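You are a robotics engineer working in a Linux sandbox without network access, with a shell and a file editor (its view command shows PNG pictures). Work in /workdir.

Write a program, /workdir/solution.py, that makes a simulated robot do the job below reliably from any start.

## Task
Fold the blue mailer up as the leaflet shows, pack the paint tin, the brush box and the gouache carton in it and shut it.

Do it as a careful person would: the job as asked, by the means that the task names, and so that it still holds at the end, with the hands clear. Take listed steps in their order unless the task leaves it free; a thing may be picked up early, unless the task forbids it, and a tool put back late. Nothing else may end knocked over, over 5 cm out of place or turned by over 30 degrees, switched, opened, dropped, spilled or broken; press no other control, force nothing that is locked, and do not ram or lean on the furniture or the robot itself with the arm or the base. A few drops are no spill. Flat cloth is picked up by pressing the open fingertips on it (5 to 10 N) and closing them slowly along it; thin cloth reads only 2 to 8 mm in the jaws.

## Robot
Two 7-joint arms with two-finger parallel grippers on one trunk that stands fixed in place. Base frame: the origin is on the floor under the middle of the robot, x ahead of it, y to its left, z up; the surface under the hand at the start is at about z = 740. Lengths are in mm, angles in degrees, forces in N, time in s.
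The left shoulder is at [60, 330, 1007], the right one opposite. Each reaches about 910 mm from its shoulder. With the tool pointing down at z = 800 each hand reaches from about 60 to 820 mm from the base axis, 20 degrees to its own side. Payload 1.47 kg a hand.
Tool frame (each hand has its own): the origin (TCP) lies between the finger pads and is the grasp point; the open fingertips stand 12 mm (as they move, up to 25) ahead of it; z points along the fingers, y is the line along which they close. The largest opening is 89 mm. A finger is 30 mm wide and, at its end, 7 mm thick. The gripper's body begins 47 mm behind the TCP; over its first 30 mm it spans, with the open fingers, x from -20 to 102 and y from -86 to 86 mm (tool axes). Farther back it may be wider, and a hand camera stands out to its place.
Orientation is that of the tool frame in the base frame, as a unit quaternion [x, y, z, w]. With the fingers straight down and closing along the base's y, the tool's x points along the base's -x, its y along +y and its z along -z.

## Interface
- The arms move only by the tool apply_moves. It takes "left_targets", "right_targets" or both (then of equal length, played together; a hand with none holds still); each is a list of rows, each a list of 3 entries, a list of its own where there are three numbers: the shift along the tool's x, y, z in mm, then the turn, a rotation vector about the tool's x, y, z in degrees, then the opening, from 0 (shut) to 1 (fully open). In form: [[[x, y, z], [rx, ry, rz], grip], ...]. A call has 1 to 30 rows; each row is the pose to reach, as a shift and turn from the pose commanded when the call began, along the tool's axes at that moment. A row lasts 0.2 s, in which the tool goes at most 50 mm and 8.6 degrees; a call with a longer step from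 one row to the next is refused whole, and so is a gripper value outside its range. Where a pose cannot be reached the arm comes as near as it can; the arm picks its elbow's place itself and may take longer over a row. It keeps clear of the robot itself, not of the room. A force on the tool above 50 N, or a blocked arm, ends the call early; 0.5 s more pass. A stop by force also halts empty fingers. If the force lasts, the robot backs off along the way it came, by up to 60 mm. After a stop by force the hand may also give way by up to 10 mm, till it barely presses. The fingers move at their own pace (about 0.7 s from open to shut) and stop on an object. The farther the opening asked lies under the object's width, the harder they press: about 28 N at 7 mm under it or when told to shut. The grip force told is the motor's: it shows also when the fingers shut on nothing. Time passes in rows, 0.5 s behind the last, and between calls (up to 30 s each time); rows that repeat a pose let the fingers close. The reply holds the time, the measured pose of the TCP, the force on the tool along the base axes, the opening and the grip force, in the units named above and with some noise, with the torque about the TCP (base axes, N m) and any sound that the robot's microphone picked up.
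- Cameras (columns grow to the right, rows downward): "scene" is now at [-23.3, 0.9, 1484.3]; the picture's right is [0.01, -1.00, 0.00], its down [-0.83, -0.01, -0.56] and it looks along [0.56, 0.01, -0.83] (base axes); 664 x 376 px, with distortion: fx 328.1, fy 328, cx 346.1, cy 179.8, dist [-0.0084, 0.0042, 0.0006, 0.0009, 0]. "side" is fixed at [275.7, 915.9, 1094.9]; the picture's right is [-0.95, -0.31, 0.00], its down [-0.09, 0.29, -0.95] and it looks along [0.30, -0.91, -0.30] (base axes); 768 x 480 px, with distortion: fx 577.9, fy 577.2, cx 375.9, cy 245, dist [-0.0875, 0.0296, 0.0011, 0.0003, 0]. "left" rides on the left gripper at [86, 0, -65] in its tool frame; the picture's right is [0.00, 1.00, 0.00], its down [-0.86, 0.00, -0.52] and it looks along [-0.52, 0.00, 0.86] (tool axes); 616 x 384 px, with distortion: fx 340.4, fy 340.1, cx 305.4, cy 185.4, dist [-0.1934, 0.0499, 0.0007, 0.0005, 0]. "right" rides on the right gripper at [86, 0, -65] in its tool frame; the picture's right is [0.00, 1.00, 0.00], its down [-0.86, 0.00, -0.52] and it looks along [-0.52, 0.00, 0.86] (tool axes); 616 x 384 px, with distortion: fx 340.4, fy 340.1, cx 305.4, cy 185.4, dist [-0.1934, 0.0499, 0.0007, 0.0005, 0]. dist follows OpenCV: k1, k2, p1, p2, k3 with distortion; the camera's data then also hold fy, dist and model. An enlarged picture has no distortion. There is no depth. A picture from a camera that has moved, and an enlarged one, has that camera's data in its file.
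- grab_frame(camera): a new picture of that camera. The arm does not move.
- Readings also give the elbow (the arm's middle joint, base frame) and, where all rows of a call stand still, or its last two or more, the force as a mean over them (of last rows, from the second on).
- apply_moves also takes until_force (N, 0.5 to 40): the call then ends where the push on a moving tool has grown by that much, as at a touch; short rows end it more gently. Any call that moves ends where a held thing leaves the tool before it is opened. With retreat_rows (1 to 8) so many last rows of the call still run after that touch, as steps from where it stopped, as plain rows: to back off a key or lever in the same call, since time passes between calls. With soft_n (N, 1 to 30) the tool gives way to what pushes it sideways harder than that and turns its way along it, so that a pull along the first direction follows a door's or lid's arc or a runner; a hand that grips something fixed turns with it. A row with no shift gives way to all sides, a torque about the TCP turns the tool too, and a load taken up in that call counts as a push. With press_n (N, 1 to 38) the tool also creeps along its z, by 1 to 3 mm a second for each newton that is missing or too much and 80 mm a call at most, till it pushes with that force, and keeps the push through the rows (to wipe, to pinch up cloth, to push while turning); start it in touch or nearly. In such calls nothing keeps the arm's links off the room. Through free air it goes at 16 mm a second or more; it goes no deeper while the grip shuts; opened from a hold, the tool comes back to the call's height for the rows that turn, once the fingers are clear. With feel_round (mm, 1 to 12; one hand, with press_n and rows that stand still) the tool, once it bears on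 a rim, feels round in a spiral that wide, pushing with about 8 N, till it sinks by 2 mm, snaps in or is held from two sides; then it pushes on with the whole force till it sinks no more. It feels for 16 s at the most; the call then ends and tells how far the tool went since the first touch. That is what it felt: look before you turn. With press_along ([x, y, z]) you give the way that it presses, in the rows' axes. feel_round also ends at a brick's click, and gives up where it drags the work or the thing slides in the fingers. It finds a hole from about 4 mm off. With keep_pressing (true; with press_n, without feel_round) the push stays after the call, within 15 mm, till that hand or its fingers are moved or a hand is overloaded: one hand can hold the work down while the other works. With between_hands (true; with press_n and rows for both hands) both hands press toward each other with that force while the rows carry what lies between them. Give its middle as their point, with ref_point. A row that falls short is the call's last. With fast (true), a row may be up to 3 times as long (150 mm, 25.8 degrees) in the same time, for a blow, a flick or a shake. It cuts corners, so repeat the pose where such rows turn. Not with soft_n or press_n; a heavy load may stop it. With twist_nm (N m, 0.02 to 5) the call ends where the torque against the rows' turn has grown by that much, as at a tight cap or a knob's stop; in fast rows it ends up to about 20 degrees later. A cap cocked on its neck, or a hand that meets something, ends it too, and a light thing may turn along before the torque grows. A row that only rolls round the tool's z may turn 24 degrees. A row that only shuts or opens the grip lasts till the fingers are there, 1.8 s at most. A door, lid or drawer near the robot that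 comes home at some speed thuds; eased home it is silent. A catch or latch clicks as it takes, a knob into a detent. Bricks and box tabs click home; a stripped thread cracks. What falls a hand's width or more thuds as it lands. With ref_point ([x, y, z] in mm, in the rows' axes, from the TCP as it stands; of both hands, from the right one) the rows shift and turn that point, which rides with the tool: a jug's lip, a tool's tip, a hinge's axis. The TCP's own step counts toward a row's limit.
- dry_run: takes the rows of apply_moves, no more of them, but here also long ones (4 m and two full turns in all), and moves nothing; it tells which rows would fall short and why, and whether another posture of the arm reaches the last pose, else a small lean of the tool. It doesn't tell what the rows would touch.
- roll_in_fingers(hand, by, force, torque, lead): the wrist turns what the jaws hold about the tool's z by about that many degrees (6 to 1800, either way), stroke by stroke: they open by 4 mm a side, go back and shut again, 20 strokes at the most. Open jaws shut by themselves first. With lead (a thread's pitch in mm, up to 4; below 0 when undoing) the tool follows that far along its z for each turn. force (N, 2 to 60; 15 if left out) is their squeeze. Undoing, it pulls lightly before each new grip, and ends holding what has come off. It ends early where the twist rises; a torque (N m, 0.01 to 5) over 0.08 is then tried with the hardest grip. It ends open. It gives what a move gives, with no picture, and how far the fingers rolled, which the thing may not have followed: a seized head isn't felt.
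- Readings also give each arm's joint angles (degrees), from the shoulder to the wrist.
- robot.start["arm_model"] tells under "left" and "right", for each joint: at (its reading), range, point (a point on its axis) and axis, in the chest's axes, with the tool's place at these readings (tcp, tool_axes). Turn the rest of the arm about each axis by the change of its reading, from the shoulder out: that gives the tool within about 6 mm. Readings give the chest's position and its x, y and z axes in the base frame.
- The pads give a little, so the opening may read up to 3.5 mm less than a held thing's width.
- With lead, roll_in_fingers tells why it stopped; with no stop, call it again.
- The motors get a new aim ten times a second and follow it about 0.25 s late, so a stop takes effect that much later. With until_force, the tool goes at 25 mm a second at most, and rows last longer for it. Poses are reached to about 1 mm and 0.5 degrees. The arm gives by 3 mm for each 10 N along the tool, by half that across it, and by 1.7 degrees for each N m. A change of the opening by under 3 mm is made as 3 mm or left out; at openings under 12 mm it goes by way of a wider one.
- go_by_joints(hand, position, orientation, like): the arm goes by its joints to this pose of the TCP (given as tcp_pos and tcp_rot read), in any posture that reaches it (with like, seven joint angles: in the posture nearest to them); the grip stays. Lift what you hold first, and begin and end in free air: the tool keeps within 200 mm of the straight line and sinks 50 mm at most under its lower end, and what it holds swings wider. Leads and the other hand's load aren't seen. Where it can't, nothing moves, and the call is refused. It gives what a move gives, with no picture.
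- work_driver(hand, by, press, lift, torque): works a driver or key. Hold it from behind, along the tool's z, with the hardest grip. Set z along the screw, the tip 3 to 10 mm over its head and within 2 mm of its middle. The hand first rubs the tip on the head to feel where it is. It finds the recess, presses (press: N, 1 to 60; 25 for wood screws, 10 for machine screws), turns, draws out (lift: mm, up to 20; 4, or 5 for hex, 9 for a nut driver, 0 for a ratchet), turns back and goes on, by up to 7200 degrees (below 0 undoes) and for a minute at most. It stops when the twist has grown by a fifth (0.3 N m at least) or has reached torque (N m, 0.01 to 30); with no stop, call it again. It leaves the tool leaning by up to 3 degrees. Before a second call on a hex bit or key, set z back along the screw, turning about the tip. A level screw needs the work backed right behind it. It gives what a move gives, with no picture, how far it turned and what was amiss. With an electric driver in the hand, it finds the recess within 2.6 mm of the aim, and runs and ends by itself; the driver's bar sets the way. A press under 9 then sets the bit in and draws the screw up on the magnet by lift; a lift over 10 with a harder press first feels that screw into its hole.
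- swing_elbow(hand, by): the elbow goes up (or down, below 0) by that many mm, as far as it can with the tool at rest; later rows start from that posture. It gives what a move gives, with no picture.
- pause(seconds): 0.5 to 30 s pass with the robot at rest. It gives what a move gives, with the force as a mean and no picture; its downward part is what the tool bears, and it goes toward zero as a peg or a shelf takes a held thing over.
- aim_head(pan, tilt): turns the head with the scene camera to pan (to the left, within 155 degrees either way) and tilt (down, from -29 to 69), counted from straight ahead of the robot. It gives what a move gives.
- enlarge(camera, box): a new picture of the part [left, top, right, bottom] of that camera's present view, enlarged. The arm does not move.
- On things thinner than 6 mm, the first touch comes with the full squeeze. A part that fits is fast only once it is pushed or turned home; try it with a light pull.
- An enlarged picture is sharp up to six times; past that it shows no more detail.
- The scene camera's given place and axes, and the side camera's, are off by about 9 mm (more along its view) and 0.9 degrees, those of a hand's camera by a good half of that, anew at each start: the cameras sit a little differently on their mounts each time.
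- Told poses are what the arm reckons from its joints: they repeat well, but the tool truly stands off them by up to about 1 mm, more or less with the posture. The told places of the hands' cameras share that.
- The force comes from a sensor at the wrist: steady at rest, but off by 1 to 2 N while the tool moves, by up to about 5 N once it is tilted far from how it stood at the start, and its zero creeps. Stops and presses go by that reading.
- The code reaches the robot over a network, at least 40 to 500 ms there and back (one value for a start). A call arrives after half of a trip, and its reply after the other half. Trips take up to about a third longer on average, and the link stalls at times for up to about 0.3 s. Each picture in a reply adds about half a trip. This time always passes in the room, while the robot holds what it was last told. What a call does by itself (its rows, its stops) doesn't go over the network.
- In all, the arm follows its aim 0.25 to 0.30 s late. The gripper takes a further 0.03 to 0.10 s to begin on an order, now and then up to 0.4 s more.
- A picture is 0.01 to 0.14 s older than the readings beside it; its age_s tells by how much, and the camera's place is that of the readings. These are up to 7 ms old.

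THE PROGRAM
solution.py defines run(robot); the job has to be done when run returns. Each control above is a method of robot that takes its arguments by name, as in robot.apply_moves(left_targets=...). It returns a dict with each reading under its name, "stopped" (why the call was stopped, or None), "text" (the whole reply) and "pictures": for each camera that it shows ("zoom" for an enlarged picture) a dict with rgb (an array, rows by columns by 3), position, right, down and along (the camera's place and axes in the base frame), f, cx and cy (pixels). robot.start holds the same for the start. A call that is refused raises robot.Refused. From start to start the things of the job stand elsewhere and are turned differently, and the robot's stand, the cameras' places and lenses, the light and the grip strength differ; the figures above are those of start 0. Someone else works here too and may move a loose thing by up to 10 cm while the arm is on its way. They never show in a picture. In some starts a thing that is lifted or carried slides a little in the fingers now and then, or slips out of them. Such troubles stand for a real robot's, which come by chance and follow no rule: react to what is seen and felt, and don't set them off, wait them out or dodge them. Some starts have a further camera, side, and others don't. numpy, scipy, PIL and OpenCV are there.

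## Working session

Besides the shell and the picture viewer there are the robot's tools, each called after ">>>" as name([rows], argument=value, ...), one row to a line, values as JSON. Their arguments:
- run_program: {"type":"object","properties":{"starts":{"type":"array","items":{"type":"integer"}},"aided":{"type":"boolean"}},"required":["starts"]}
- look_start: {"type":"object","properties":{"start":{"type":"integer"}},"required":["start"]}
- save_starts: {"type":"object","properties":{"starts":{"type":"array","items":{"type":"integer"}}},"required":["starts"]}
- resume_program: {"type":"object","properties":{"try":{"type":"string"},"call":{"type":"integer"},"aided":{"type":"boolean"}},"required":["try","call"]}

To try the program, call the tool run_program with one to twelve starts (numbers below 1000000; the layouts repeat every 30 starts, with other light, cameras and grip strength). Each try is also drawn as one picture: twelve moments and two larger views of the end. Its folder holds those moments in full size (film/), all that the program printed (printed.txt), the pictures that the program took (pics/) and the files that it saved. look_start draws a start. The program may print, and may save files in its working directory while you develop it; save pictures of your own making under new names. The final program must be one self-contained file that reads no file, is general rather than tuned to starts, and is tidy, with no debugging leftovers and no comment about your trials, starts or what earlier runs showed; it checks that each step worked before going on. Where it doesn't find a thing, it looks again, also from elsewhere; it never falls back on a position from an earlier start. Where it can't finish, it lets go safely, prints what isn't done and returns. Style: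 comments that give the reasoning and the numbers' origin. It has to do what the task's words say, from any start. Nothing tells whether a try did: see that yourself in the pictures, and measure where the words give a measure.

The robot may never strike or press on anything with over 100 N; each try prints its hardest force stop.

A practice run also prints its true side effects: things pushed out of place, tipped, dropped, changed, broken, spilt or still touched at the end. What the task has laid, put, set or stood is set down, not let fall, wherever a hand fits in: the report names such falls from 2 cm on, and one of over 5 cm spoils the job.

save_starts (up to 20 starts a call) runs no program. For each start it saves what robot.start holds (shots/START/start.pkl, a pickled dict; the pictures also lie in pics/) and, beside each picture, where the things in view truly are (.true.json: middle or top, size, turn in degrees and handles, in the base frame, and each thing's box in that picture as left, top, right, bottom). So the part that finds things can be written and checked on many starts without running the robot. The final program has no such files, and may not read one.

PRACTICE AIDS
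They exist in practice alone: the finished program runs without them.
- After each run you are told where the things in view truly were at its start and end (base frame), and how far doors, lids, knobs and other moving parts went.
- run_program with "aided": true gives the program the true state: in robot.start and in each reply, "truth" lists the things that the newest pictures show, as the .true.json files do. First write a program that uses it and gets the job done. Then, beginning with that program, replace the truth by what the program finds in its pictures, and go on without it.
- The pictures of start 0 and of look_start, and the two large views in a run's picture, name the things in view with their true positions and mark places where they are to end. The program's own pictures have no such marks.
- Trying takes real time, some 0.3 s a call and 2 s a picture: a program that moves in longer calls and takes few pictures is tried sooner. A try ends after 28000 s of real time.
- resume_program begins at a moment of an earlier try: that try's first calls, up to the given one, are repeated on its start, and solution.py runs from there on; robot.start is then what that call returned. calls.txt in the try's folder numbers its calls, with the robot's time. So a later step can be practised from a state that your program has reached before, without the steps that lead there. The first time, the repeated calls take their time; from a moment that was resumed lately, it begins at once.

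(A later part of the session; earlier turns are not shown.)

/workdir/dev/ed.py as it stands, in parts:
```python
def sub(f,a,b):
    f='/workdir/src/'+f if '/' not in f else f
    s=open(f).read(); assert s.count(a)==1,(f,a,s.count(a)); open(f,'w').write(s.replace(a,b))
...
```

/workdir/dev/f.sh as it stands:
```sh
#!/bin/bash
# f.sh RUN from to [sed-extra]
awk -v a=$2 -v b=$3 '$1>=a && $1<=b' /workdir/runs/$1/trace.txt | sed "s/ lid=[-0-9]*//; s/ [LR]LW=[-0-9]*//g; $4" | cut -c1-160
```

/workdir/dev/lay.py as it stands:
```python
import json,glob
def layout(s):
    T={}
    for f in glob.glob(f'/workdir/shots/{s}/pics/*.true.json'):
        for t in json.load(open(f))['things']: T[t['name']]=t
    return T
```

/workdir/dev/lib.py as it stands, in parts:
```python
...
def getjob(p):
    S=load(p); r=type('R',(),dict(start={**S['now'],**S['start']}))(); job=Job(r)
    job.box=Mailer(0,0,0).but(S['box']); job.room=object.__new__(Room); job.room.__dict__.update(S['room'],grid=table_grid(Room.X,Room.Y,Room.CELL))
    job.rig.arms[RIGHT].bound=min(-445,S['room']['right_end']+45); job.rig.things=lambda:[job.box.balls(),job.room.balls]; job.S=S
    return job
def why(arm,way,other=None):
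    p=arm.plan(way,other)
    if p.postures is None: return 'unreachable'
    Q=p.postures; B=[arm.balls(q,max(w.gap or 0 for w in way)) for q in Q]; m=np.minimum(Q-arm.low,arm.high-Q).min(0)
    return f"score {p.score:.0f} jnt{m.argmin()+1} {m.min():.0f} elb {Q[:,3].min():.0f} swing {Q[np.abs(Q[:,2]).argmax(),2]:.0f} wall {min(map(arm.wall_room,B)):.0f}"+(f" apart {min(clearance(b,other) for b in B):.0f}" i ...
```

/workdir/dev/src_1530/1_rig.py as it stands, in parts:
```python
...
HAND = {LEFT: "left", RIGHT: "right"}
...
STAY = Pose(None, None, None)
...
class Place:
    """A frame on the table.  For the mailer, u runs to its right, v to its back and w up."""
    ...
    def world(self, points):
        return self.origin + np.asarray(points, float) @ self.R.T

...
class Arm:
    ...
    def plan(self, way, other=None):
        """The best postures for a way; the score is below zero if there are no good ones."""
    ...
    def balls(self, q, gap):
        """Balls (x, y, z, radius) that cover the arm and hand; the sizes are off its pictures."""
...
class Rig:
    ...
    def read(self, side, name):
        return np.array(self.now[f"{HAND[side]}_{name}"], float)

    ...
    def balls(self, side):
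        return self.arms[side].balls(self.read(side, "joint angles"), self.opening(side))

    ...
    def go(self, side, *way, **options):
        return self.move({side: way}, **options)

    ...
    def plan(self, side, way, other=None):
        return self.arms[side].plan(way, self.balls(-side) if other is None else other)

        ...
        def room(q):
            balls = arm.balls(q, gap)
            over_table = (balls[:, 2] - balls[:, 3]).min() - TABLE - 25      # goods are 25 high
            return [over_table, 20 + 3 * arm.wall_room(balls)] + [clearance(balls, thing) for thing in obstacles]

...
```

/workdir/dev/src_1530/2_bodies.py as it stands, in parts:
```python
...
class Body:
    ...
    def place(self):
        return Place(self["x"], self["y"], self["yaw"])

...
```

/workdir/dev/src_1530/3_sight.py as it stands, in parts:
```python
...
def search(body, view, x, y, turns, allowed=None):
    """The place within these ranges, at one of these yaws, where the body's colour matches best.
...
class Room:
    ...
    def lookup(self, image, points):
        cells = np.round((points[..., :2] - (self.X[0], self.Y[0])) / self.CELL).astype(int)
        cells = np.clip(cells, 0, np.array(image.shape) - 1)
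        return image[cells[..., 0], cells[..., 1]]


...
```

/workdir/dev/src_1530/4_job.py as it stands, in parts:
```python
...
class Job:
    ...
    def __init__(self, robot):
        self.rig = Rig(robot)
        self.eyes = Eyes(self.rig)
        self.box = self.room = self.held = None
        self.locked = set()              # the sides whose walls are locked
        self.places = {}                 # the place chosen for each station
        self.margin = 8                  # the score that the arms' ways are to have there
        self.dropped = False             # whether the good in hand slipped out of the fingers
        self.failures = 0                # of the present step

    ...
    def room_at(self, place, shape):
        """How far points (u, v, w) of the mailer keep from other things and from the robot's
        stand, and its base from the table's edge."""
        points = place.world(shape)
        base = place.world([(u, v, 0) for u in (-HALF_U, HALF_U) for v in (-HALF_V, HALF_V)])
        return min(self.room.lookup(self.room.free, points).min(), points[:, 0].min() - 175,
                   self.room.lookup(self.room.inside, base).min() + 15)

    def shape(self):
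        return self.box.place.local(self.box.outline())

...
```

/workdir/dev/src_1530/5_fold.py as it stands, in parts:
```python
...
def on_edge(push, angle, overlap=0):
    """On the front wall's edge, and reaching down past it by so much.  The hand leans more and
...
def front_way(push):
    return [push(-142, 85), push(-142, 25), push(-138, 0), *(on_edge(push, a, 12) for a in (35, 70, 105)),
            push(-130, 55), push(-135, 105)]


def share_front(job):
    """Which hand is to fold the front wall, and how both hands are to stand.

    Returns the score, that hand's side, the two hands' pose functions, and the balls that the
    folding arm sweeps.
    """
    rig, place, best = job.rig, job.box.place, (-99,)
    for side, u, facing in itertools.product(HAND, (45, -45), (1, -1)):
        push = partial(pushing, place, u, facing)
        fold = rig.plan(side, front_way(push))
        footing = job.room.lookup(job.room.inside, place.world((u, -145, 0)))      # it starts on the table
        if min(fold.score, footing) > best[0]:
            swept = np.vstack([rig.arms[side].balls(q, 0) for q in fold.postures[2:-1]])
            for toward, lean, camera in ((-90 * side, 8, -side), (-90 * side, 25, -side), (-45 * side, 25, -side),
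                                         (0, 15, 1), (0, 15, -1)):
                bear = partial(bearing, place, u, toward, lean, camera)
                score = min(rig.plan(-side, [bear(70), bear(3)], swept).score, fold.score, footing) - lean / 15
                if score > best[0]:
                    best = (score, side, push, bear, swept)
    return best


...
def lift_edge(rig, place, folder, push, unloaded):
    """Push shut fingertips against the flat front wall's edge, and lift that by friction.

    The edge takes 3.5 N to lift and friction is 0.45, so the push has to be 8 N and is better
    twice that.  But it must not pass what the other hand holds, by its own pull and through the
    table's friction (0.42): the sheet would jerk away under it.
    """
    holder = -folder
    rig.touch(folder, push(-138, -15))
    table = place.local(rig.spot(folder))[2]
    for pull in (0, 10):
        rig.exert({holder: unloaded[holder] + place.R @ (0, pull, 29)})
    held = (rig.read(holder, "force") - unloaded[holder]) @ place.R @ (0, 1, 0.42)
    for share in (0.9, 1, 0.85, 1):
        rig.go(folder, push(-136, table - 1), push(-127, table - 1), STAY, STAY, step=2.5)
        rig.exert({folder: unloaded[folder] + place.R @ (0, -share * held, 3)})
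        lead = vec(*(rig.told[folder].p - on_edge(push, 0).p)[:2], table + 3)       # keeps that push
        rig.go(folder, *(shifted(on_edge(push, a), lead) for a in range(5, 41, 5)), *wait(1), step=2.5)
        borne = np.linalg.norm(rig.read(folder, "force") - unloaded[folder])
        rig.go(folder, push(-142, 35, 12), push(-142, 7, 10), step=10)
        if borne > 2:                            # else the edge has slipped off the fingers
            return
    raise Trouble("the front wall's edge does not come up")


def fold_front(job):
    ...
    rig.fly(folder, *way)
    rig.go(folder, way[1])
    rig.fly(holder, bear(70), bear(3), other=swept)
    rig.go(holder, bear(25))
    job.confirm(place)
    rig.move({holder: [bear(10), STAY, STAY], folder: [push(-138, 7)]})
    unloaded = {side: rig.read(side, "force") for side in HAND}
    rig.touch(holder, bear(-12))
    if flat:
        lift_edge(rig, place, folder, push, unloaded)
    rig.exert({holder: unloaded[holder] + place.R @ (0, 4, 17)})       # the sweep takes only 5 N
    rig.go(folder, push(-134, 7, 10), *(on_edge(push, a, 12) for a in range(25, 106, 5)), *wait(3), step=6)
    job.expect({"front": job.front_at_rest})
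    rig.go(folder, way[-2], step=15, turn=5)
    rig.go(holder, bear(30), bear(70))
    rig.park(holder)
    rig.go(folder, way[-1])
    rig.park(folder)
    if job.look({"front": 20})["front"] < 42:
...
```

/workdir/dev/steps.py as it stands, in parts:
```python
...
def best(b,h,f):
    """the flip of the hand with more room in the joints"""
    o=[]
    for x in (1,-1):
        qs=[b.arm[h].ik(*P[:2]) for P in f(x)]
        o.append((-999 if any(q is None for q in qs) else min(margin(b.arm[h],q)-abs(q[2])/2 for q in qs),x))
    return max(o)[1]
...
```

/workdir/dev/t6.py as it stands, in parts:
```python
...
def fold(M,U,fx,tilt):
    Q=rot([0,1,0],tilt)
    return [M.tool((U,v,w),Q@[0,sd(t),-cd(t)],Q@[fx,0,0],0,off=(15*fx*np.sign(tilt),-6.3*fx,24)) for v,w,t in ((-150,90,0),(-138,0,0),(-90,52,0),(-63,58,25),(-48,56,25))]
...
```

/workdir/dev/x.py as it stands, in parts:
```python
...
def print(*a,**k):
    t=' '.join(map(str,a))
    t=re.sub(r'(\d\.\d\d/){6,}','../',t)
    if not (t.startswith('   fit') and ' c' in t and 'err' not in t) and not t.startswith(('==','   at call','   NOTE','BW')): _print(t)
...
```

```bash
cd /workdir; grep -n "Trouble\|==" runs/106_start101/log.txt | head; dev/f.sh 106_start101 18 75; cat dev/fake.py
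```

```text
4:== 0 finding the mailer n=17 t=26 
10:Trouble in folding up the front wall: the front wall's edge does not come up.
16:Trouble in folding up the front wall: the front wall's edge does not come up.
23:== 1 olding up the front wall n=147 t=307 
34:== 2 folding up the back wall n=175 t=374 
39:== 3 folding in the left ears n=192 t=434 
50:== 4 olding in the right ears n=219 t=501 
57:== 5 king the right side wall n=245 t=553 
71:== 6 cking the left side wall n=281 t=633 
78:== 7 opening the lid wide n=295 t=663 
19 apply 28s |  @0,-1,1 -1
20 go_by 34s |l -45,-148,85 F-0,0,0 g0 |  @0,-1,1 -1
21 apply 35s |l -45,-149,25 F0,0,0 g0 |  @0,-1,1 -1
22 go_by 39s |l -45,-149,25 F0,0,0 g0 |r -51,35,72 F1,-0,1 g0 |  @0,-1,1 -1
23 apply 40s |l -45,-149,25 F0,0,0 g0 |r -51,35,28 F1,-1,0 g0 |  @0,-1,1 -1
25 apply 42s |l -45,-144,8 F0,1,0 g0 |r -51,35,13 F1,-0,1 g0 |  @1,-1,1 -1
26 apply 44s |l -45,-144,8 F0,0,0 g0 |r -51,35,5 F1,-1,1 g0 |  @1,-1,1 -1
27 apply 46s |l -45,-144,0 F0,0,0 g0 |r -51,35,6 F1,-1,1 g0 |  @1,-1,1 -1
28 apply 48s |l -45,-144,0 F0,0,0 g0 |r -52,35,5 F2,-1,6 g0 |  @-1,-0,1 -1
29 apply 50s |l -45,-144,0 F0,0,0 g0 |r -53,35,4 F5,-0,13 g0 |  @-1,-0,1 -1
30 apply 51s |l -45,-144,0 F0,0,0 g0 |r -53,35,4 F5,-1,17 g0 |  @-1,-0,1 -1
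31 apply 53s |l -45,-144,0 F0,0,0 g0 |r -53,35,4 F1,-0,18 g0 |  @-1,-0,1 -1
32 apply 54s |l -45,-144,1 F0,0,0 g0 |r -53,35,4 F5,-1,23 g0 |  @-1,-0,1 -1
33 apply 56s |l -45,-144,0 F-0,0,0 g0 |r -52,35,4 F-1,-0,22 g0 |  @-1,-0,1 -1
34 apply 58s |l -45,-144,1 F0,0,0 g0 |r -52,35,4 F5,4,25 g0 |  @-1,-0,1 -1
35 apply 59s |l -45,-144,0 F0,0,0 g0 |r -52,35,4 F0,6,22 g0 |  @-1,-0,1 -1
36 apply 60s |l -45,-144,0 F-0,0,0 g0 |r -52,35,4 F0,7,22 g0 |  @-1,-0,1 -1
37 apply 62s |l -45,-144,0 F0,0,0 g0 |r -52,35,4 F2,7,23 g0 |  @-1,-0,1 -1
38 apply 64s |l -44,-136,0 F-1,-8,6 g0 |r -52,35,4 F2,7,23 g0 |  @-1,-0,1 -1
39 apply 65s |l -44,-136,0 F1,-14,7 g0 |r -52,35,4 F2,7,23 g0 |  @-1,-0,1 -1
40 apply 66s |l -44,-136,0 F-2,-13,4 g0 |r -52,35,4 F2,8,23 g0 |  @-1,-0,1 -1
41 apply 68s |l -44,-136,0 F2,-15,6 g0 |r -52,35,4 F2,7,23 g0 |  @-1,-0,1 -1
42 apply 74s |l -46,-112,46 F0,0,0 g0 |r -52,35,4 F2,7,23 g0 | FW=5 @-1,-0,1 -1
43 apply 77s |l -45,-148,6 F0,1,0 g0 |r -53,35,4 F2,7,23 g0 | FW=5 @-1,-0,1 -1
44 apply 80s |l -45,-143,0 F-2,-21,12 g0 |r -53,35,4 F2,7,23 g0 | FW=4 @-1,-0,1 -1
45 apply 81s |l -45,-144,1 F-1,-15,5 g0 |r -53,35,4 F2,7,23 g0 | FW=4 @-1,-0,1 -1
46 apply 88s |l -45,-121,46 F-0,0,-1 g0 |r -53,34,4 F2,7,23 g0 | FW=5 @-1,-0,1 -1
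47 apply 90s |l -45,-148,6 F0,0,0 g0 |r -53,34,4 F2,7,23 g0 | FW=5 @-1,-0,1 -1
48 apply 93s |l -45,-143,0 F-2,-21,11 g0 |r -53,34,4 F1,7,23 g0 | FW=5 @-1,-0,1 -1
49 apply 94s |l -45,-143,0 F2,-11,4 g0 |r -53,34,4 F2,7,23 g0 | FW=5 @-1,-0,1 -1
50 apply 96s |l -45,-143,0 F-1,-15,5 g0 |r -53,34,4 F2,7,23 g0 | FW=5 @-1,-0,1 -1
51 apply 102s |l -45,-120,46 F0,0,-0 g0 |r -53,34,4 F2,7,23 g0 | FW=5 @-1,-0,1 -1
52 apply 104s |l -45,-148,6 F0,1,0 g0 |r -53,34,4 F2,7,23 g0 | FW=5 @-1,-0,1 -1
53 apply 107s |l -45,-144,0 F-2,-21,12 g0 |r -53,34,4 F1,7,22 g0 | FW=5 @-1,-0,1 -1
54 apply 108s |l -45,-144,0 F-0,-15,5 g0 |r -53,34,4 F2,7,23 g0 | FW=5 @-1,-0,1 -1
55 apply 115s |l -46,-121,46 F0,1,-0 g0 |r -53,34,4 F2,6,23 g0 | FW=6 @-1,-0,1 -1
56 apply 117s |l -45,-149,6 F0,0,-0 g0 |r -53,34,4 F2,6,22 g0 | FW=6 @-1,-0,1 -1
57 apply 118s |l -45,-149,6 F0,0,0 g0 |r -53,34,4 F2,7,23 g0 | FW=6 @-1,-0,1 -1
58 apply 120s |l -45,-149,6 F0,0,0 g0 |r -14,25,43 F0,-1,0 g0 | FW=6 @9,-6,1 0
59 apply 121s |l -45,-149,6 F0,0,0 g0 |r -14,24,83 F1,-0,1 g0 | FW=6 @9,-6,1 0
60 apply 122s |l -45,-149,6 F0,0,-0 g0 |r -15,25,83 F1,-0,0 g0 | FW=6 @9,-6,1 0
61 apply 123s |l -45,-161,74 F0,-0,-0 g0 |r -15,25,83 F0,-1,1 g0 | FW=6 @9,-6,1 0
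62 apply 124s |l -44,-161,115 F0,0,0 g0 |r -15,25,83 F1,-1,1 g0 | FW=6 @9,-6,1 0
63 go_by 128s |l -45,-161,114 F0,-0,-0 g0 | FW=6 @9,-6,1 0
64 go_by 132s | FW=6 @9,-6,1 0
66 apply 133s | FW=6 @1,-0,1 -0
67 go_by 139s |l -45,-148,85 F1,0,0 g0 | FW=6 @1,-0,1 -0
68 apply 140s |l -45,-149,25 F-0,0,0 g0 | FW=6 @1,-0,1 -0
69 go_by 144s |l -45,-149,25 F0,-0,-0 g0 |r -51,35,73 F1,-1,0 g0 | FW=6 @1,-0,1 -0
70 apply 145s |l -45,-149,25 F0,0,0 g0 |r -51,35,28 F1,-1,1 g0 | FW=6 @1,-0,1 -0
72 apply 147s |l -45,-144,7 F-0,0,1 g0 |r -50,35,13 F1,-0,0 g0 | FW=6 @1,-0,1 -0
73 apply 149s |l -45,-144,7 F-0,0,0 g0 |r -50,35,6 F0,-0,1 g0 | FW=6 @1,-0,1 -0
74 apply 151s |l -45,-144,0 F0,0,0 g0 |r -50,35,6 F1,-1,1 g0 | FW=6 @1,-0,1 -0
75 apply 153s |l -45,-144,0 F0,0,0 g0 |r -51,35,5 F3,-1,7 g0 | FW=6 @0,-1,1 -0
exec(open('/workdir/dev/lib.py').read())
DBG=len(sys.argv)==2
class Fake(StartOnly):
    def __init__(s,n):
        super().__init__(n); r=Rig(s); s.arms=r.arms; s.q={k:r.read(k,'joint angles') for k in HAND}; s.cmd=dict(r.told); s.t=0; s.stat={}; s.job=None; s.f=0; s.via=0; b=r.balls(RIGHT); s.y0=(b[:,1]-b[:,3]).min()
    def low(s,k,v):
        if v<s.stat.get(k,(999,))[0]: s.stat[k]=(v,s.t)
    def check(s,side,kind):
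        a=s.arms[side]; q=s.q[side]; B=a.balls(q,s.cmd[side].gap)
        s.low('jnt',np.minimum(q-a.low,a.high-q).min()); s.low('elb',q[3]-25)
        O=s.arms[-side].balls(s.q[-side],s.cmd[-side].gap); D=np.linalg.norm(B[:,None,:3]-O[None,:,:3],axis=2)-B[:,None,3]-O[None,:,3]; s.low('arm'+kind,D.min())
        if D.min()<3 and DBG: i,j=np.unravel_index(D.argmin(),D.shape); print('  near',kind,side,round(D.min()),i-len(B),j-len(O),B[i],O[j],q)
        s.low('wall'+kind,(B[:,1]-B[:,3]).min()-min(s.job.rig.arms[RIGHT].bound,s.y0 if s.t<8 else 0)); s.low('tab',(B[:-8,2]-B[:-8,3]).min()-TABLE)
        if s.job.room is not None:
            tall=s.job.room.balls[s.job.room.balls[:,2]>TABLE+70]
            if len(tall): s.low('leaf',clearance(B,tall)+15)
            if kind=='F': s.low('boxF',clearance(B,s.job.box.balls()))
    def reply(s,stopped=None,text=''):
        o=dict(stopped=stopped,text=text,time_s=s.t); s.f=2-s.f
        for k,h in HAND.items():
            p,R,g=s.cmd[k]; o.update({h+'_tcp_pos':p,h+'_tcp_rot':Rotation.from_matrix(R).as_quat(),h+'_opening':4.5 if g<1 else g+(5 if round(g) in (31,21,47,3) else 0),h+'_joint angles':s.q[k],h+'_force':vec(s.t*3%17,0,25)})
        return o
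    def apply_moves(s,until_force=None,**k):
        T={side:k[h+'_targets'] for side,h in HAND.items() if h+'_targets' in k}; n=len(next(iter(T.values()))); c0=dict(s.cmd); text=''; stop=None
        if until_force and until_force<5: n=max(1,int(n*0.45 if until_force==2 else n*0.9)); stop='as much as was asked'
        for i in range(n):
            for side,rows in T.items():
                d,r,g=rows[i]; p,R,_=c0[side]; P=Pose(p+R@d,R@Rotation.from_rotvec(np.radians(r)).as_matrix(),g*FULL); assert 0<=g<=1,g
                assert np.linalg.norm(P.p-s.cmd[side].p)<=50 and np.linalg.norm(turn_of(P.R.T@s.cmd[side].R))<8.6
                q=s.arms[side].reach(P,s.q[side])
                if q is None: text='hand out of reach'; continue
                s.q[side]=q; s.cmd[side]=P
                if abs(P.gap-8)<0.01: text+='\nheard: click, click'
            if i%3==0 or i==n-1:
                for side in T: s.check(side,'')
        s.t+=0.2*n+1; return s.reply(stop,text)
    def go_by_joints(s,hand,position,orientation,like):
        side=LEFT if hand=='left' else RIGHT; q0=s.q[side]; q1=np.array(like)
        for q in np.linspace(q0,q1,int(abs(q1-q0).max()/8)+3): s.q[side]=q; s.check(side,'F')
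        s.cmd[side]=Pose(np.array(position),Rotation.from_quat(orientation).as_matrix(),s.cmd[side].gap); s.t+=2+abs(q1-q0).max()/60; return s.reply()
    def pause(s,seconds): s.t+=seconds+0.5; return s.reply()
    def aim_head(s,**k): return s.reply()
NAMES={'red':'paint tin','green':'brush box','white':'gouache carton'}
Rig.exert=lambda s,f:None; Job.spread=lambda s,b:0
def test(n,only=None,verbose=False,shift=(0,0,0)):
    global find,fit,refind,is_packed
    r=Fake(n); job=Job(r); r.job=job; T=layout(n); m=T['blue mailer']
    job.box=Mailer(*m['centre'][:2],m['yaw']); v=job.eyes.view('scene',r.start['pictures']['scene']); job.room=Room([v],job.box)
    job.box=Mailer(*(vec(*m['centre'][:2],m['yaw'])+shift))
    job.rig.arms[RIGHT].bound=min(-445,job.room.right_end+45)
    job.rig.things=lambda:[job.box.balls(),job.room.balls]
    def look(folds=None,states=({},)):
        job.box=job.box.but(states[-1] if len(states) in (2,3) and "flap" not in states[0] else states[0]); return job.box
    job.look=look; job.confirm=lambda *a:None
    job.eyes.grab=lambda c:type('V',(),dict(camera=c)); job.eyes.close_up=lambda *a:type('V',(),dict(camera='scene',hide=None))
    def find(job,g):
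        t=T.get(NAMES[g.colour]) or T['goods board']; return g.but(dict(x=t['centre'][0],y=t['centre'][1],yaw=t['yaw'],z=757))
    refind=lambda g,*a,**k:g[0]; seq=itertools.cycle((False,True)); is_packed=lambda *a:next(seq)
    fit=lambda b,*a,**k: Fit(b,1,dict(x=0,y=0))
    LIM=dict(jnt=6,elb=0,arm=5,armF=5,wall=-3,wallF=-3,tab=5,leaf=10,boxF=5); out=[]; t0=time.time()
    for name,step in (('park',lambda job:[job.rig.park(s) for s in (RIGHT,LEFT)]+[job.true_up(LEFT, ((95, 15, 60), (10, 0, 0), (-85, -5, -60)),0,0)]),)+STEPS[1:only]:
        r.stat={}
        try: step(job)
        except Trouble as t: out.append(f'{name}: TROUBLE {t}'); break
        bad={k:round(v[0]) for k,v in r.stat.items() if verbose or v[0]<LIM[k]}
        if bad: out.append(f'{name[-22:]}: {bad}'.replace("'",''))
    print(n,f't={r.t:.0f} cpu={time.time()-t0:.0f}',' '.join(f'({p.x:.0f},{p.y:.0f},{p.yaw:.0f})' for p in job.places.values()),*out,sep='\n   ' if verbose else ' | ',flush=True)
if __name__=='__main__':
    for n in sys.argv[1:]: test(int(n),verbose=len(sys.argv)==2)
```

```bash
cd /workdir; cat > dev/lifts.py <<'P'
import glob,re,sys
for d in sorted(glob.glob('runs/*_start*'),key=lambda d:(int(d.split('/')[1].split('_')[0]),d)):
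    k=int(d.split('/')[1].split('_')[0])
    if k<int(sys.argv[1]): continue
    try: T=open(d+'/trace.txt').read().splitlines(); L=open(d+'/log.txt').read()
    except: continue
    m=re.search(r'== 1 .* n=(\d+)',L)
    if not m or '== 0' not in L: continue
    end=int(m.group(1)); out=[]; prev=None
    for l in T:
        if int(l.split()[0])>end: break
        hs=re.findall(r'\|([lr]) (-?\d+),(-?\d+),(-?\d+) F(-?\d+),(-?\d+),(-?\d+)',l)
        f=[h for h in hs if int(h[2])<-90 and int(h[2])>-160 and abs(abs(int(h[1]))-45)<8 and int(h[3])<60]
        if not f: prev=None; continue
        f=f[0]; o=[h for h in hs if h[0]!=f[0]]
        if prev and int(prev[3])<4 and int(f[3])>35:
            fw=re.search(r'FW=(\d+)',l)
            out.append(f"{f[0]}{f[1]} v{prev[2]} F{prev[4]},{prev[5]},{prev[6]}->{fw.group(1) if fw else 0}")
        prev=f
    print(d[5:],int(d.split('start')[1])%30,' | '.join(out))
P
python3 dev/lifts.py 96
```

```text
096_start60 0 l-46 v-137 F-1,-18,5->0 | l-46 v-137 F1,-21,5->0 | l-44 v-135 F-2,-16,3->43
096_start61 1 l-46 v-140 F-0,-22,6->0 | l-45 v-140 F-1,-20,5->0 | l-44 v-141 F-1,-17,3->44
096_start62 2 r-45 v-137 F2,-20,5->48
096_start63 3 r45 v-138 F-0,-19,4->46
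096_start64 4 r45 v-136 F-1,-18,4->46
096_start65 5 r44 v-137 F1,-20,5->46
096_start66 6 r-45 v-138 F1,-19,5->48
096_start67 7 r45 v-136 F1,-19,5->47
096_start68 8 l-45 v-137 F-1,-18,4->43
096_start69 9 r45 v-136 F0,-20,5->46
096_start70 10 r45 v-137 F-1,-18,4->45
096_start71 11 l-44 v-139 F0,-19,5->43
097_start71 11 l-44 v-136 F-1,-15,5->42
098_start50 20 r-45 v-137 F1,-16,3->0 | r-45 v-137 F-0,-18,3->0 | r-44 v-137 F-2,-17,2->46
098_start58 28 r-45 v-135 F2,-17,4->48
098_start72 12 r46 v-137 F-0,-16,2->47
098_start73 13 r45 v-136 F0,-16,4->43
098_start74 14 r46 v-136 F-2,-20,1->50
098_start75 15 r-45 v-136 F-0,-16,3->45
098_start76 16 l-44 v-136 F-3,-18,4->0 | l-45 v-136 F-0,-19,4->45
098_start77 17 r45 v-140 F-0,-16,5->45
098_start78 18 r-45 v-135 F-1,-16,4->45
098_start79 19 r49 v-135 F-0,-18,4->46
103_start80 20 r-45 v-135 F-1,-17,1->46
103_start81 21 r46 v-136 F-1,-19,4->45
103_start82 22 l45 v-137 F0,-14,4->42
103_start83 23 r44 v-136 F-0,-19,3->48
103_start84 24 r45 v-134 F-2,-17,3->46
103_start85 25 r45 v-135 F-2,-18,3->47
103_start86 26 r45 v-134 F1,-17,5->45
103_start87 27 r45 v-136 F1,-19,4->46
103_start88 28 r-45 v-136 F1,-16,3->47
103_start89 29 r45 v-135 F-0,-20,5->45
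103_start90 0 l-45 v-135 F1,-14,5->42
103_start91 1 l-46 v-135 F-0,-18,5->0 | l-44 v-136 F0,-19,3->44
106_start100 10 r45 v-135 F0,-18,6->43
106_start101 11 l-46 v-136 F2,-15,6->5 | l-45 v-144 F-1,-15,5->5 | l-45 v-143 F-1,-15,5->5 | l-46 v-144 F-0,-15,5->6 | l-46 v-144 F-1,-13,2->5 | l-46 v-143 F-1,-16,3->5 | l-45 v-143 F-1,-15,5->6 | l-45 v-143 F-2,-17,4->6 | r45 v-139 F-0,-18,2->51
106_start102 12 r46 v-136 F-1,-17,2->47
106_start104 14 r45 v-136 F2,-17,3->48 | r47 v-143 F-1,-17,3->56
106_start92 2 r-46 v-136 F1,-17,4->46
106_start93 3 r45 v-134 F-0,-18,3->45
106_start94 4 r45 v-137 F-1,-16,3->45
106_start95 5 r45 v-137 F-0,-18,4->45
106_start96 6 r-41 v-137 F1,-19,5->0 | r-45 v-137 F-1,-20,3->49
106_start97 7 r45 v-136 F0,-17,4->45
106_start98 8 l-45 v-136 F1,-14,6->42
106_start99 9 r45 v-136 F1,-20,5->46
```

```bash
cd /workdir; export OMP_NUM_THREADS=1; cat > /tmp/t.py <<'P'
exec(open('dev/lib.py').read())
job=getjob('runs/106_start104/state_1.pkl'); rig=job.rig; place=job.box.place
print(place.x,place.y,place.yaw)
for by in range(100,0,-10):
    goal=Place(*place.world((0,by,0))[:2],place.yaw); print(by,round(goal.x),round(goal.y),round(job.room_at(goal,job.shape())))
for side,u,facing in itertools.product(HAND,(45,-45),(1,-1)):
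    push=partial(pushing,place,u,facing); fold=rig.plan(side,front_way(push))
    print(side,u,facing,why(rig.arms[side],front_way(push)),'foot',job.room.lookup(job.room.inside, place.world((u, -145, 0))))
    if fold.postures is None or fold.score<-5: continue
    swept=np.vstack([rig.arms[side].balls(q,0) for q in fold.postures[2:-1]])
    for toward,lean,camera in ((-90 * side, 8, -side), (-90 * side, 25, -side), (-45 * side, 25, -side),(0, 15, 1), (0, 15, -1)):
        bear=partial(bearing,place,u,toward,lean,camera); print('    ',toward,lean,camera,why(rig.arms[-side],[bear(70),bear(3)],swept))
P
python3 /tmp/t.py; python3 dev/fake.py 14 | head -30; ls runs/106_start104/film
```

```text
430.3710362320888 302.62845964589405 -121.15098982170416
100 516 251 -40
90 507 256 -35
80 499 261 -25
70 490 266 -15
60 482 272 -10
50 473 277 -5
40 465 282 10
30 456 287 20
20 447 292 25
10 439 297 35
-1 45 1 score -3 jnt4 -1 elb 170 swing 32 wall 582 foot 65
     90 8 1 score 10 jnt2 66 elb 74 swing 0 wall 53 apart 2
     90 25 1 score 20 jnt2 74 elb 99 swing 0 wall 53 apart 20
     45 25 1 score 20 jnt2 71 elb 87 swing 2 wall 53 apart 39
     0 15 1 score 18 jnt2 58 elb 56 swing 0 wall 53 apart 23
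     0 15 -1 score 12 jnt7 15 elb 55 swing -25 wall 53 apart 23
-1 45 -1 score -3 jnt4 -1 elb 170 swing 32 wall 582 foot 65
     90 8 1 score 10 jnt2 66 elb 74 swing 0 wall 53 apart 2
     90 25 1 score 20 jnt2 74 elb 99 swing 0 wall 53 apart 20
     45 25 1 score 20 jnt2 71 elb 87 swing 2 wall 53 apart 39
     0 15 1 score 18 jnt2 58 elb 56 swing 0 wall 53 apart 23
     0 15 -1 score 12 jnt7 15 elb 55 swing -25 wall 53 apart 23
-1 -45 1 score 4 jnt4 10 elb 161 swing -53 wall 685 foot 110
     90 8 1 unreachable
     90 25 1 score 20 jnt2 57 elb 67 swing 0 wall 53 apart 20
     45 25 1 score 15 jnt2 48 elb 45 swing 1 wall 53 apart 38
     0 15 1 unreachable
     0 15 -1 unreachable
-1 -45 -1 score 10 jnt4 11 elb 161 swing -20 wall 640 foot 110
     90 8 1 unreachable
     90 25 1 score 20 jnt2 57 elb 67 swing 0 wall 53 apart 20
     45 25 1 score 15 jnt2 48 elb 45 swing 1 wall 53 apart 38
     0 15 1 unreachable
     0 15 -1 unreachable
1 45 1 score 11 jnt7 15 elb 40 swing 25 wall 53 foot 65
     -90 8 -1 unreachable
     -90 25 -1 score -49 jnt4 46 elb 134 swing 1 wall 649 apart -20
     -45 25 -1 score 14 jnt4 58 elb 122 swing 25 wall 590 apart 8
     0 15 1 score -67 jnt4 49 elb 131 swing 50 wall 600 apart -25
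     0 15 -1 score -67 jnt4 49 elb 131 swing 50 wall 584 apart -25
1 45 -1 score 13 jnt4 44 elb 41 swing -12 wall 53 foot 65
     -90 8 -1 unreachable
     -90 25 -1 score -37 jnt4 47 elb 133 swing -25 wall 636 apart -15
     -45 25 -1 score 12 jnt4 58 elb 122 swing 25 wall 590 apart 6
     0 15 1 score -38 jnt4 49 elb 131 swing 50 wall 600 apart -14
     0 15 -1 score -39 jnt4 49 elb 131 swing 50 wall 584 apart -14
1 -45 1 unreachable foot 110
1 -45 -1 unreachable foot 110
  near  1 2 -17 -41 [ 191.7  293.7 1042.6   52. ] [  92.7  338.7 1083.6   62. ] [77.  65.2 -6.8 42.7 -7.5 76.  17. ]
  near  1 2 -17 -41 [ 191.7  293.7 1042.6   52. ] [  92.7  338.7 1083.6   62. ] [77.  65.2 -6.8 42.7 -7.5 76.  17. ]
  near  1 2 -17 -41 [ 191.7  293.7 1042.6   52. ] [  92.7  338.7 1083.6   62. ] [77.  65.2 -6.8 42.7 -7.5 76.  17. ]
  near  1 -2 -17 -41 [ 187.6  296.  1040.9   52. ] [  92.7  338.7 1083.6   62. ] [77.3 66.1 -6.6 41.5 -7.2 76.3 17.4]
  near  1 -12 -17 -41 [ 175.   303.1 1035.7   52. ] [  92.7  338.7 1083.6   62. ] [77.9 69.4 -5.7 36.4 -6.3 77.9 18.3]
  near  -1 2 -7 -10 [383.4 266.  880.   22. ] [334.7 269.7 876.5  25. ] [ 10.8  -9.9 -10.2 152.6  -2.9  37.2 161.1]
  near  -1 2 -7 -10 [383.4 266.  880.   22. ] [334.7 269.7 876.5  25. ] [ 10.8  -9.9 -10.2 152.6  -2.9  37.2 161.1]
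  near  -1 2 -7 -10 [383.7 267.  873.3  22. ] [334.7 269.7 876.5  25. ] [ 10.8  -8.8 -10.3 152.8  -2.7  35.8 160.8]
  near  -1 -2 -7 -10 [372.5 292.5 867.   22. ] [334.7 269.7 876.5  25. ] [  9.9 -11.1 -11.3 156.5  -3.9  34.5 160. ]
14
   t=704 cpu=19
   (450,245,-66) (385,230,-112) (445,330,-112) (455,140,-93)
   park: {jnt: 25, elb: 86, armF: 104, wallF: 4, tab: 94, boxF: 67}
   ding up the front wall: {jnt: 39, elb: 11, arm: -12, wall: 10, tab: 60, armF: 42, wallF: 7, boxF: 50}
   lding up the back wall: {jnt: 27, elb: 27, armF: 49, wallF: 6, tab: 30, boxF: 61, arm: 41, wall: 53}
   lding in the left ears: {jnt: 46, elb: 57, armF: 113, wallF: 609, tab: 49, boxF: 43, arm: 56, wall: 53}
   ding in the right ears: {jnt: 16, elb: 27, arm: 54, wall: 10, tab: 49, armF: 60, wallF: 6, boxF: 36}
   ng the right side wall: {jnt: 22, elb: 41, arm: 13, wall: 10, tab: 40, armF: 49, wallF: 7, boxF: 56}
   ing the left side wall: {jnt: 9, elb: 55, arm: -2, wall: 53, tab: 40, armF: 64, wallF: 4, boxF: 59}
   opening the lid wide: {jnt: 51, elb: 64, arm: 42, wall: 53, tab: 109, armF: 42, wallF: 5, boxF: 35}
   measuring the tray: {jnt: 46, elb: 44, armF: 142, wallF: 5, tab: 205, boxF: 142}
   packing the paint tin: {jnt: 47, elb: 60, arm: 197, wall: 10, tab: 79, armF: 197, wallF: 7, boxF: 66}
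   packing the brush box: {jnt: 32, elb: 60, arm: 196, wall: 10, tab: 81, armF: 196, wallF: 2, boxF: 69}
   ing the gouache carton: {jnt: 20, elb: 59, arm: 195, wall: 10, tab: 82, armF: 195, wallF: 10, boxF: 72}
   folding the tuck flap: {jnt: 44, elb: 46, armF: 433, wallF: 10, tab: 101, boxF: 64, arm: 398, wall: 38}
   olding the lids wings: {jnt: 13, elb: 50, armF: 66, wallF: 10, tab: 26, boxF: 19, arm: 46, wall: 15}
   shutting the lid: {jnt: 27, elb: 40, arm: 44, wall: 10, tab: 95, armF: 113, wallF: 6, boxF: 65}
00_0s.png
01_24s.png
02_68s.png
03_108s.png
04_173s.png
05_254s.png
06_398s.png
07_554s.png
08_626s.png
09_660s.png
10_807s.png
11_898s.png
```

```bash
cd /workdir; cat dev/ed.py; python3 - <<'P'
exec(open('dev/ed.py').read())
sub('5_fold.py','''    return [push(-142, 85), push(-142, 25), push(-138, 0), *(on_edge(push, a, 12) for a in (35, 70, 105)),
            push(-130, 55), push(-135, 105)]''','''    return [push(-142, 85), push(-142, 25), push(-138, 0), push(-142, 35, 12),
            *(on_edge(push, a, 12) for a in (35, 70, 105)), push(-130, 55), push(-135, 105)]''')
sub('5_fold.py','''        footing = job.room.lookup(job.room.inside, place.world((u, -145, 0)))      # it starts on the table
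        if min(fold.score, footing) > best[0]:''','''        footing = job.room.lookup(job.room.inside, place.world((u, -145, 0)))      # it starts on the table
        merit = min(fold.score, footing) - 8 * (side == job.lifter)      # after a failure, rather the other hand
        if merit > best[0]:''')
sub('5_fold.py','''score = min(rig.plan(-side, [bear(70), bear(3)], swept).score, fold.score, footing) - lean / 15''','''score = min(rig.plan(-side, [bear(70), bear(3)], swept).score, merit) - lean / 15''')
sub('5_fold.py','''    if flat:
        lift_edge(''','''    if flat:
        job.lifter = folder
        lift_edge(''')
sub('4_job.py','''        self.dropped = False ''','''        self.lifter = None               # the hand that last tried to lift the front wall's edge
        self.dropped = False ''')
sub('5_fold.py','''        rig.go(folder, push(-136, table - 1), push(-127, table - 1), STAY, STAY, step=2.5)''','''        rig.go(folder, push(-138, table + HEIGHT), push(-127, table + HEIGHT), STAY, STAY, step=2.5)''')
P
dev/mk.sh dev "VERB=0; LAST=2; HEIGHT=0.7"; grep -n "^HALF_U\|^WALL\|^MID\|^CARD\|HALF_V *=" src/2_bodies.py
```

```text
def sub(f,a,b):
    f='/workdir/src/'+f if '/' not in f else f
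    s=open(f).read(); assert s.count(a)==1,(f,a,s.count(a)); open(f,'w').write(s.replace(a,b))
def cut(f,a,b,new):
    f='/workdir/src/'+f if '/' not in f else f
    s=open(f).read(); assert s.count(a)==1,(f,a,s.count(a)); i=s.index(a); j=s.index(b,i+1) if b else len(s); open(f,'w').write(s[:i]+new+s[j:])
6:CARD = 3.0
7:MID = CARD / 2           # the creases lie in the middle of the card
8:HALF_U, HALF_V = 102.5, 61.5     # from the middle of the base to its creases
9:WALL = 68.5              # the height of the front and back walls
```

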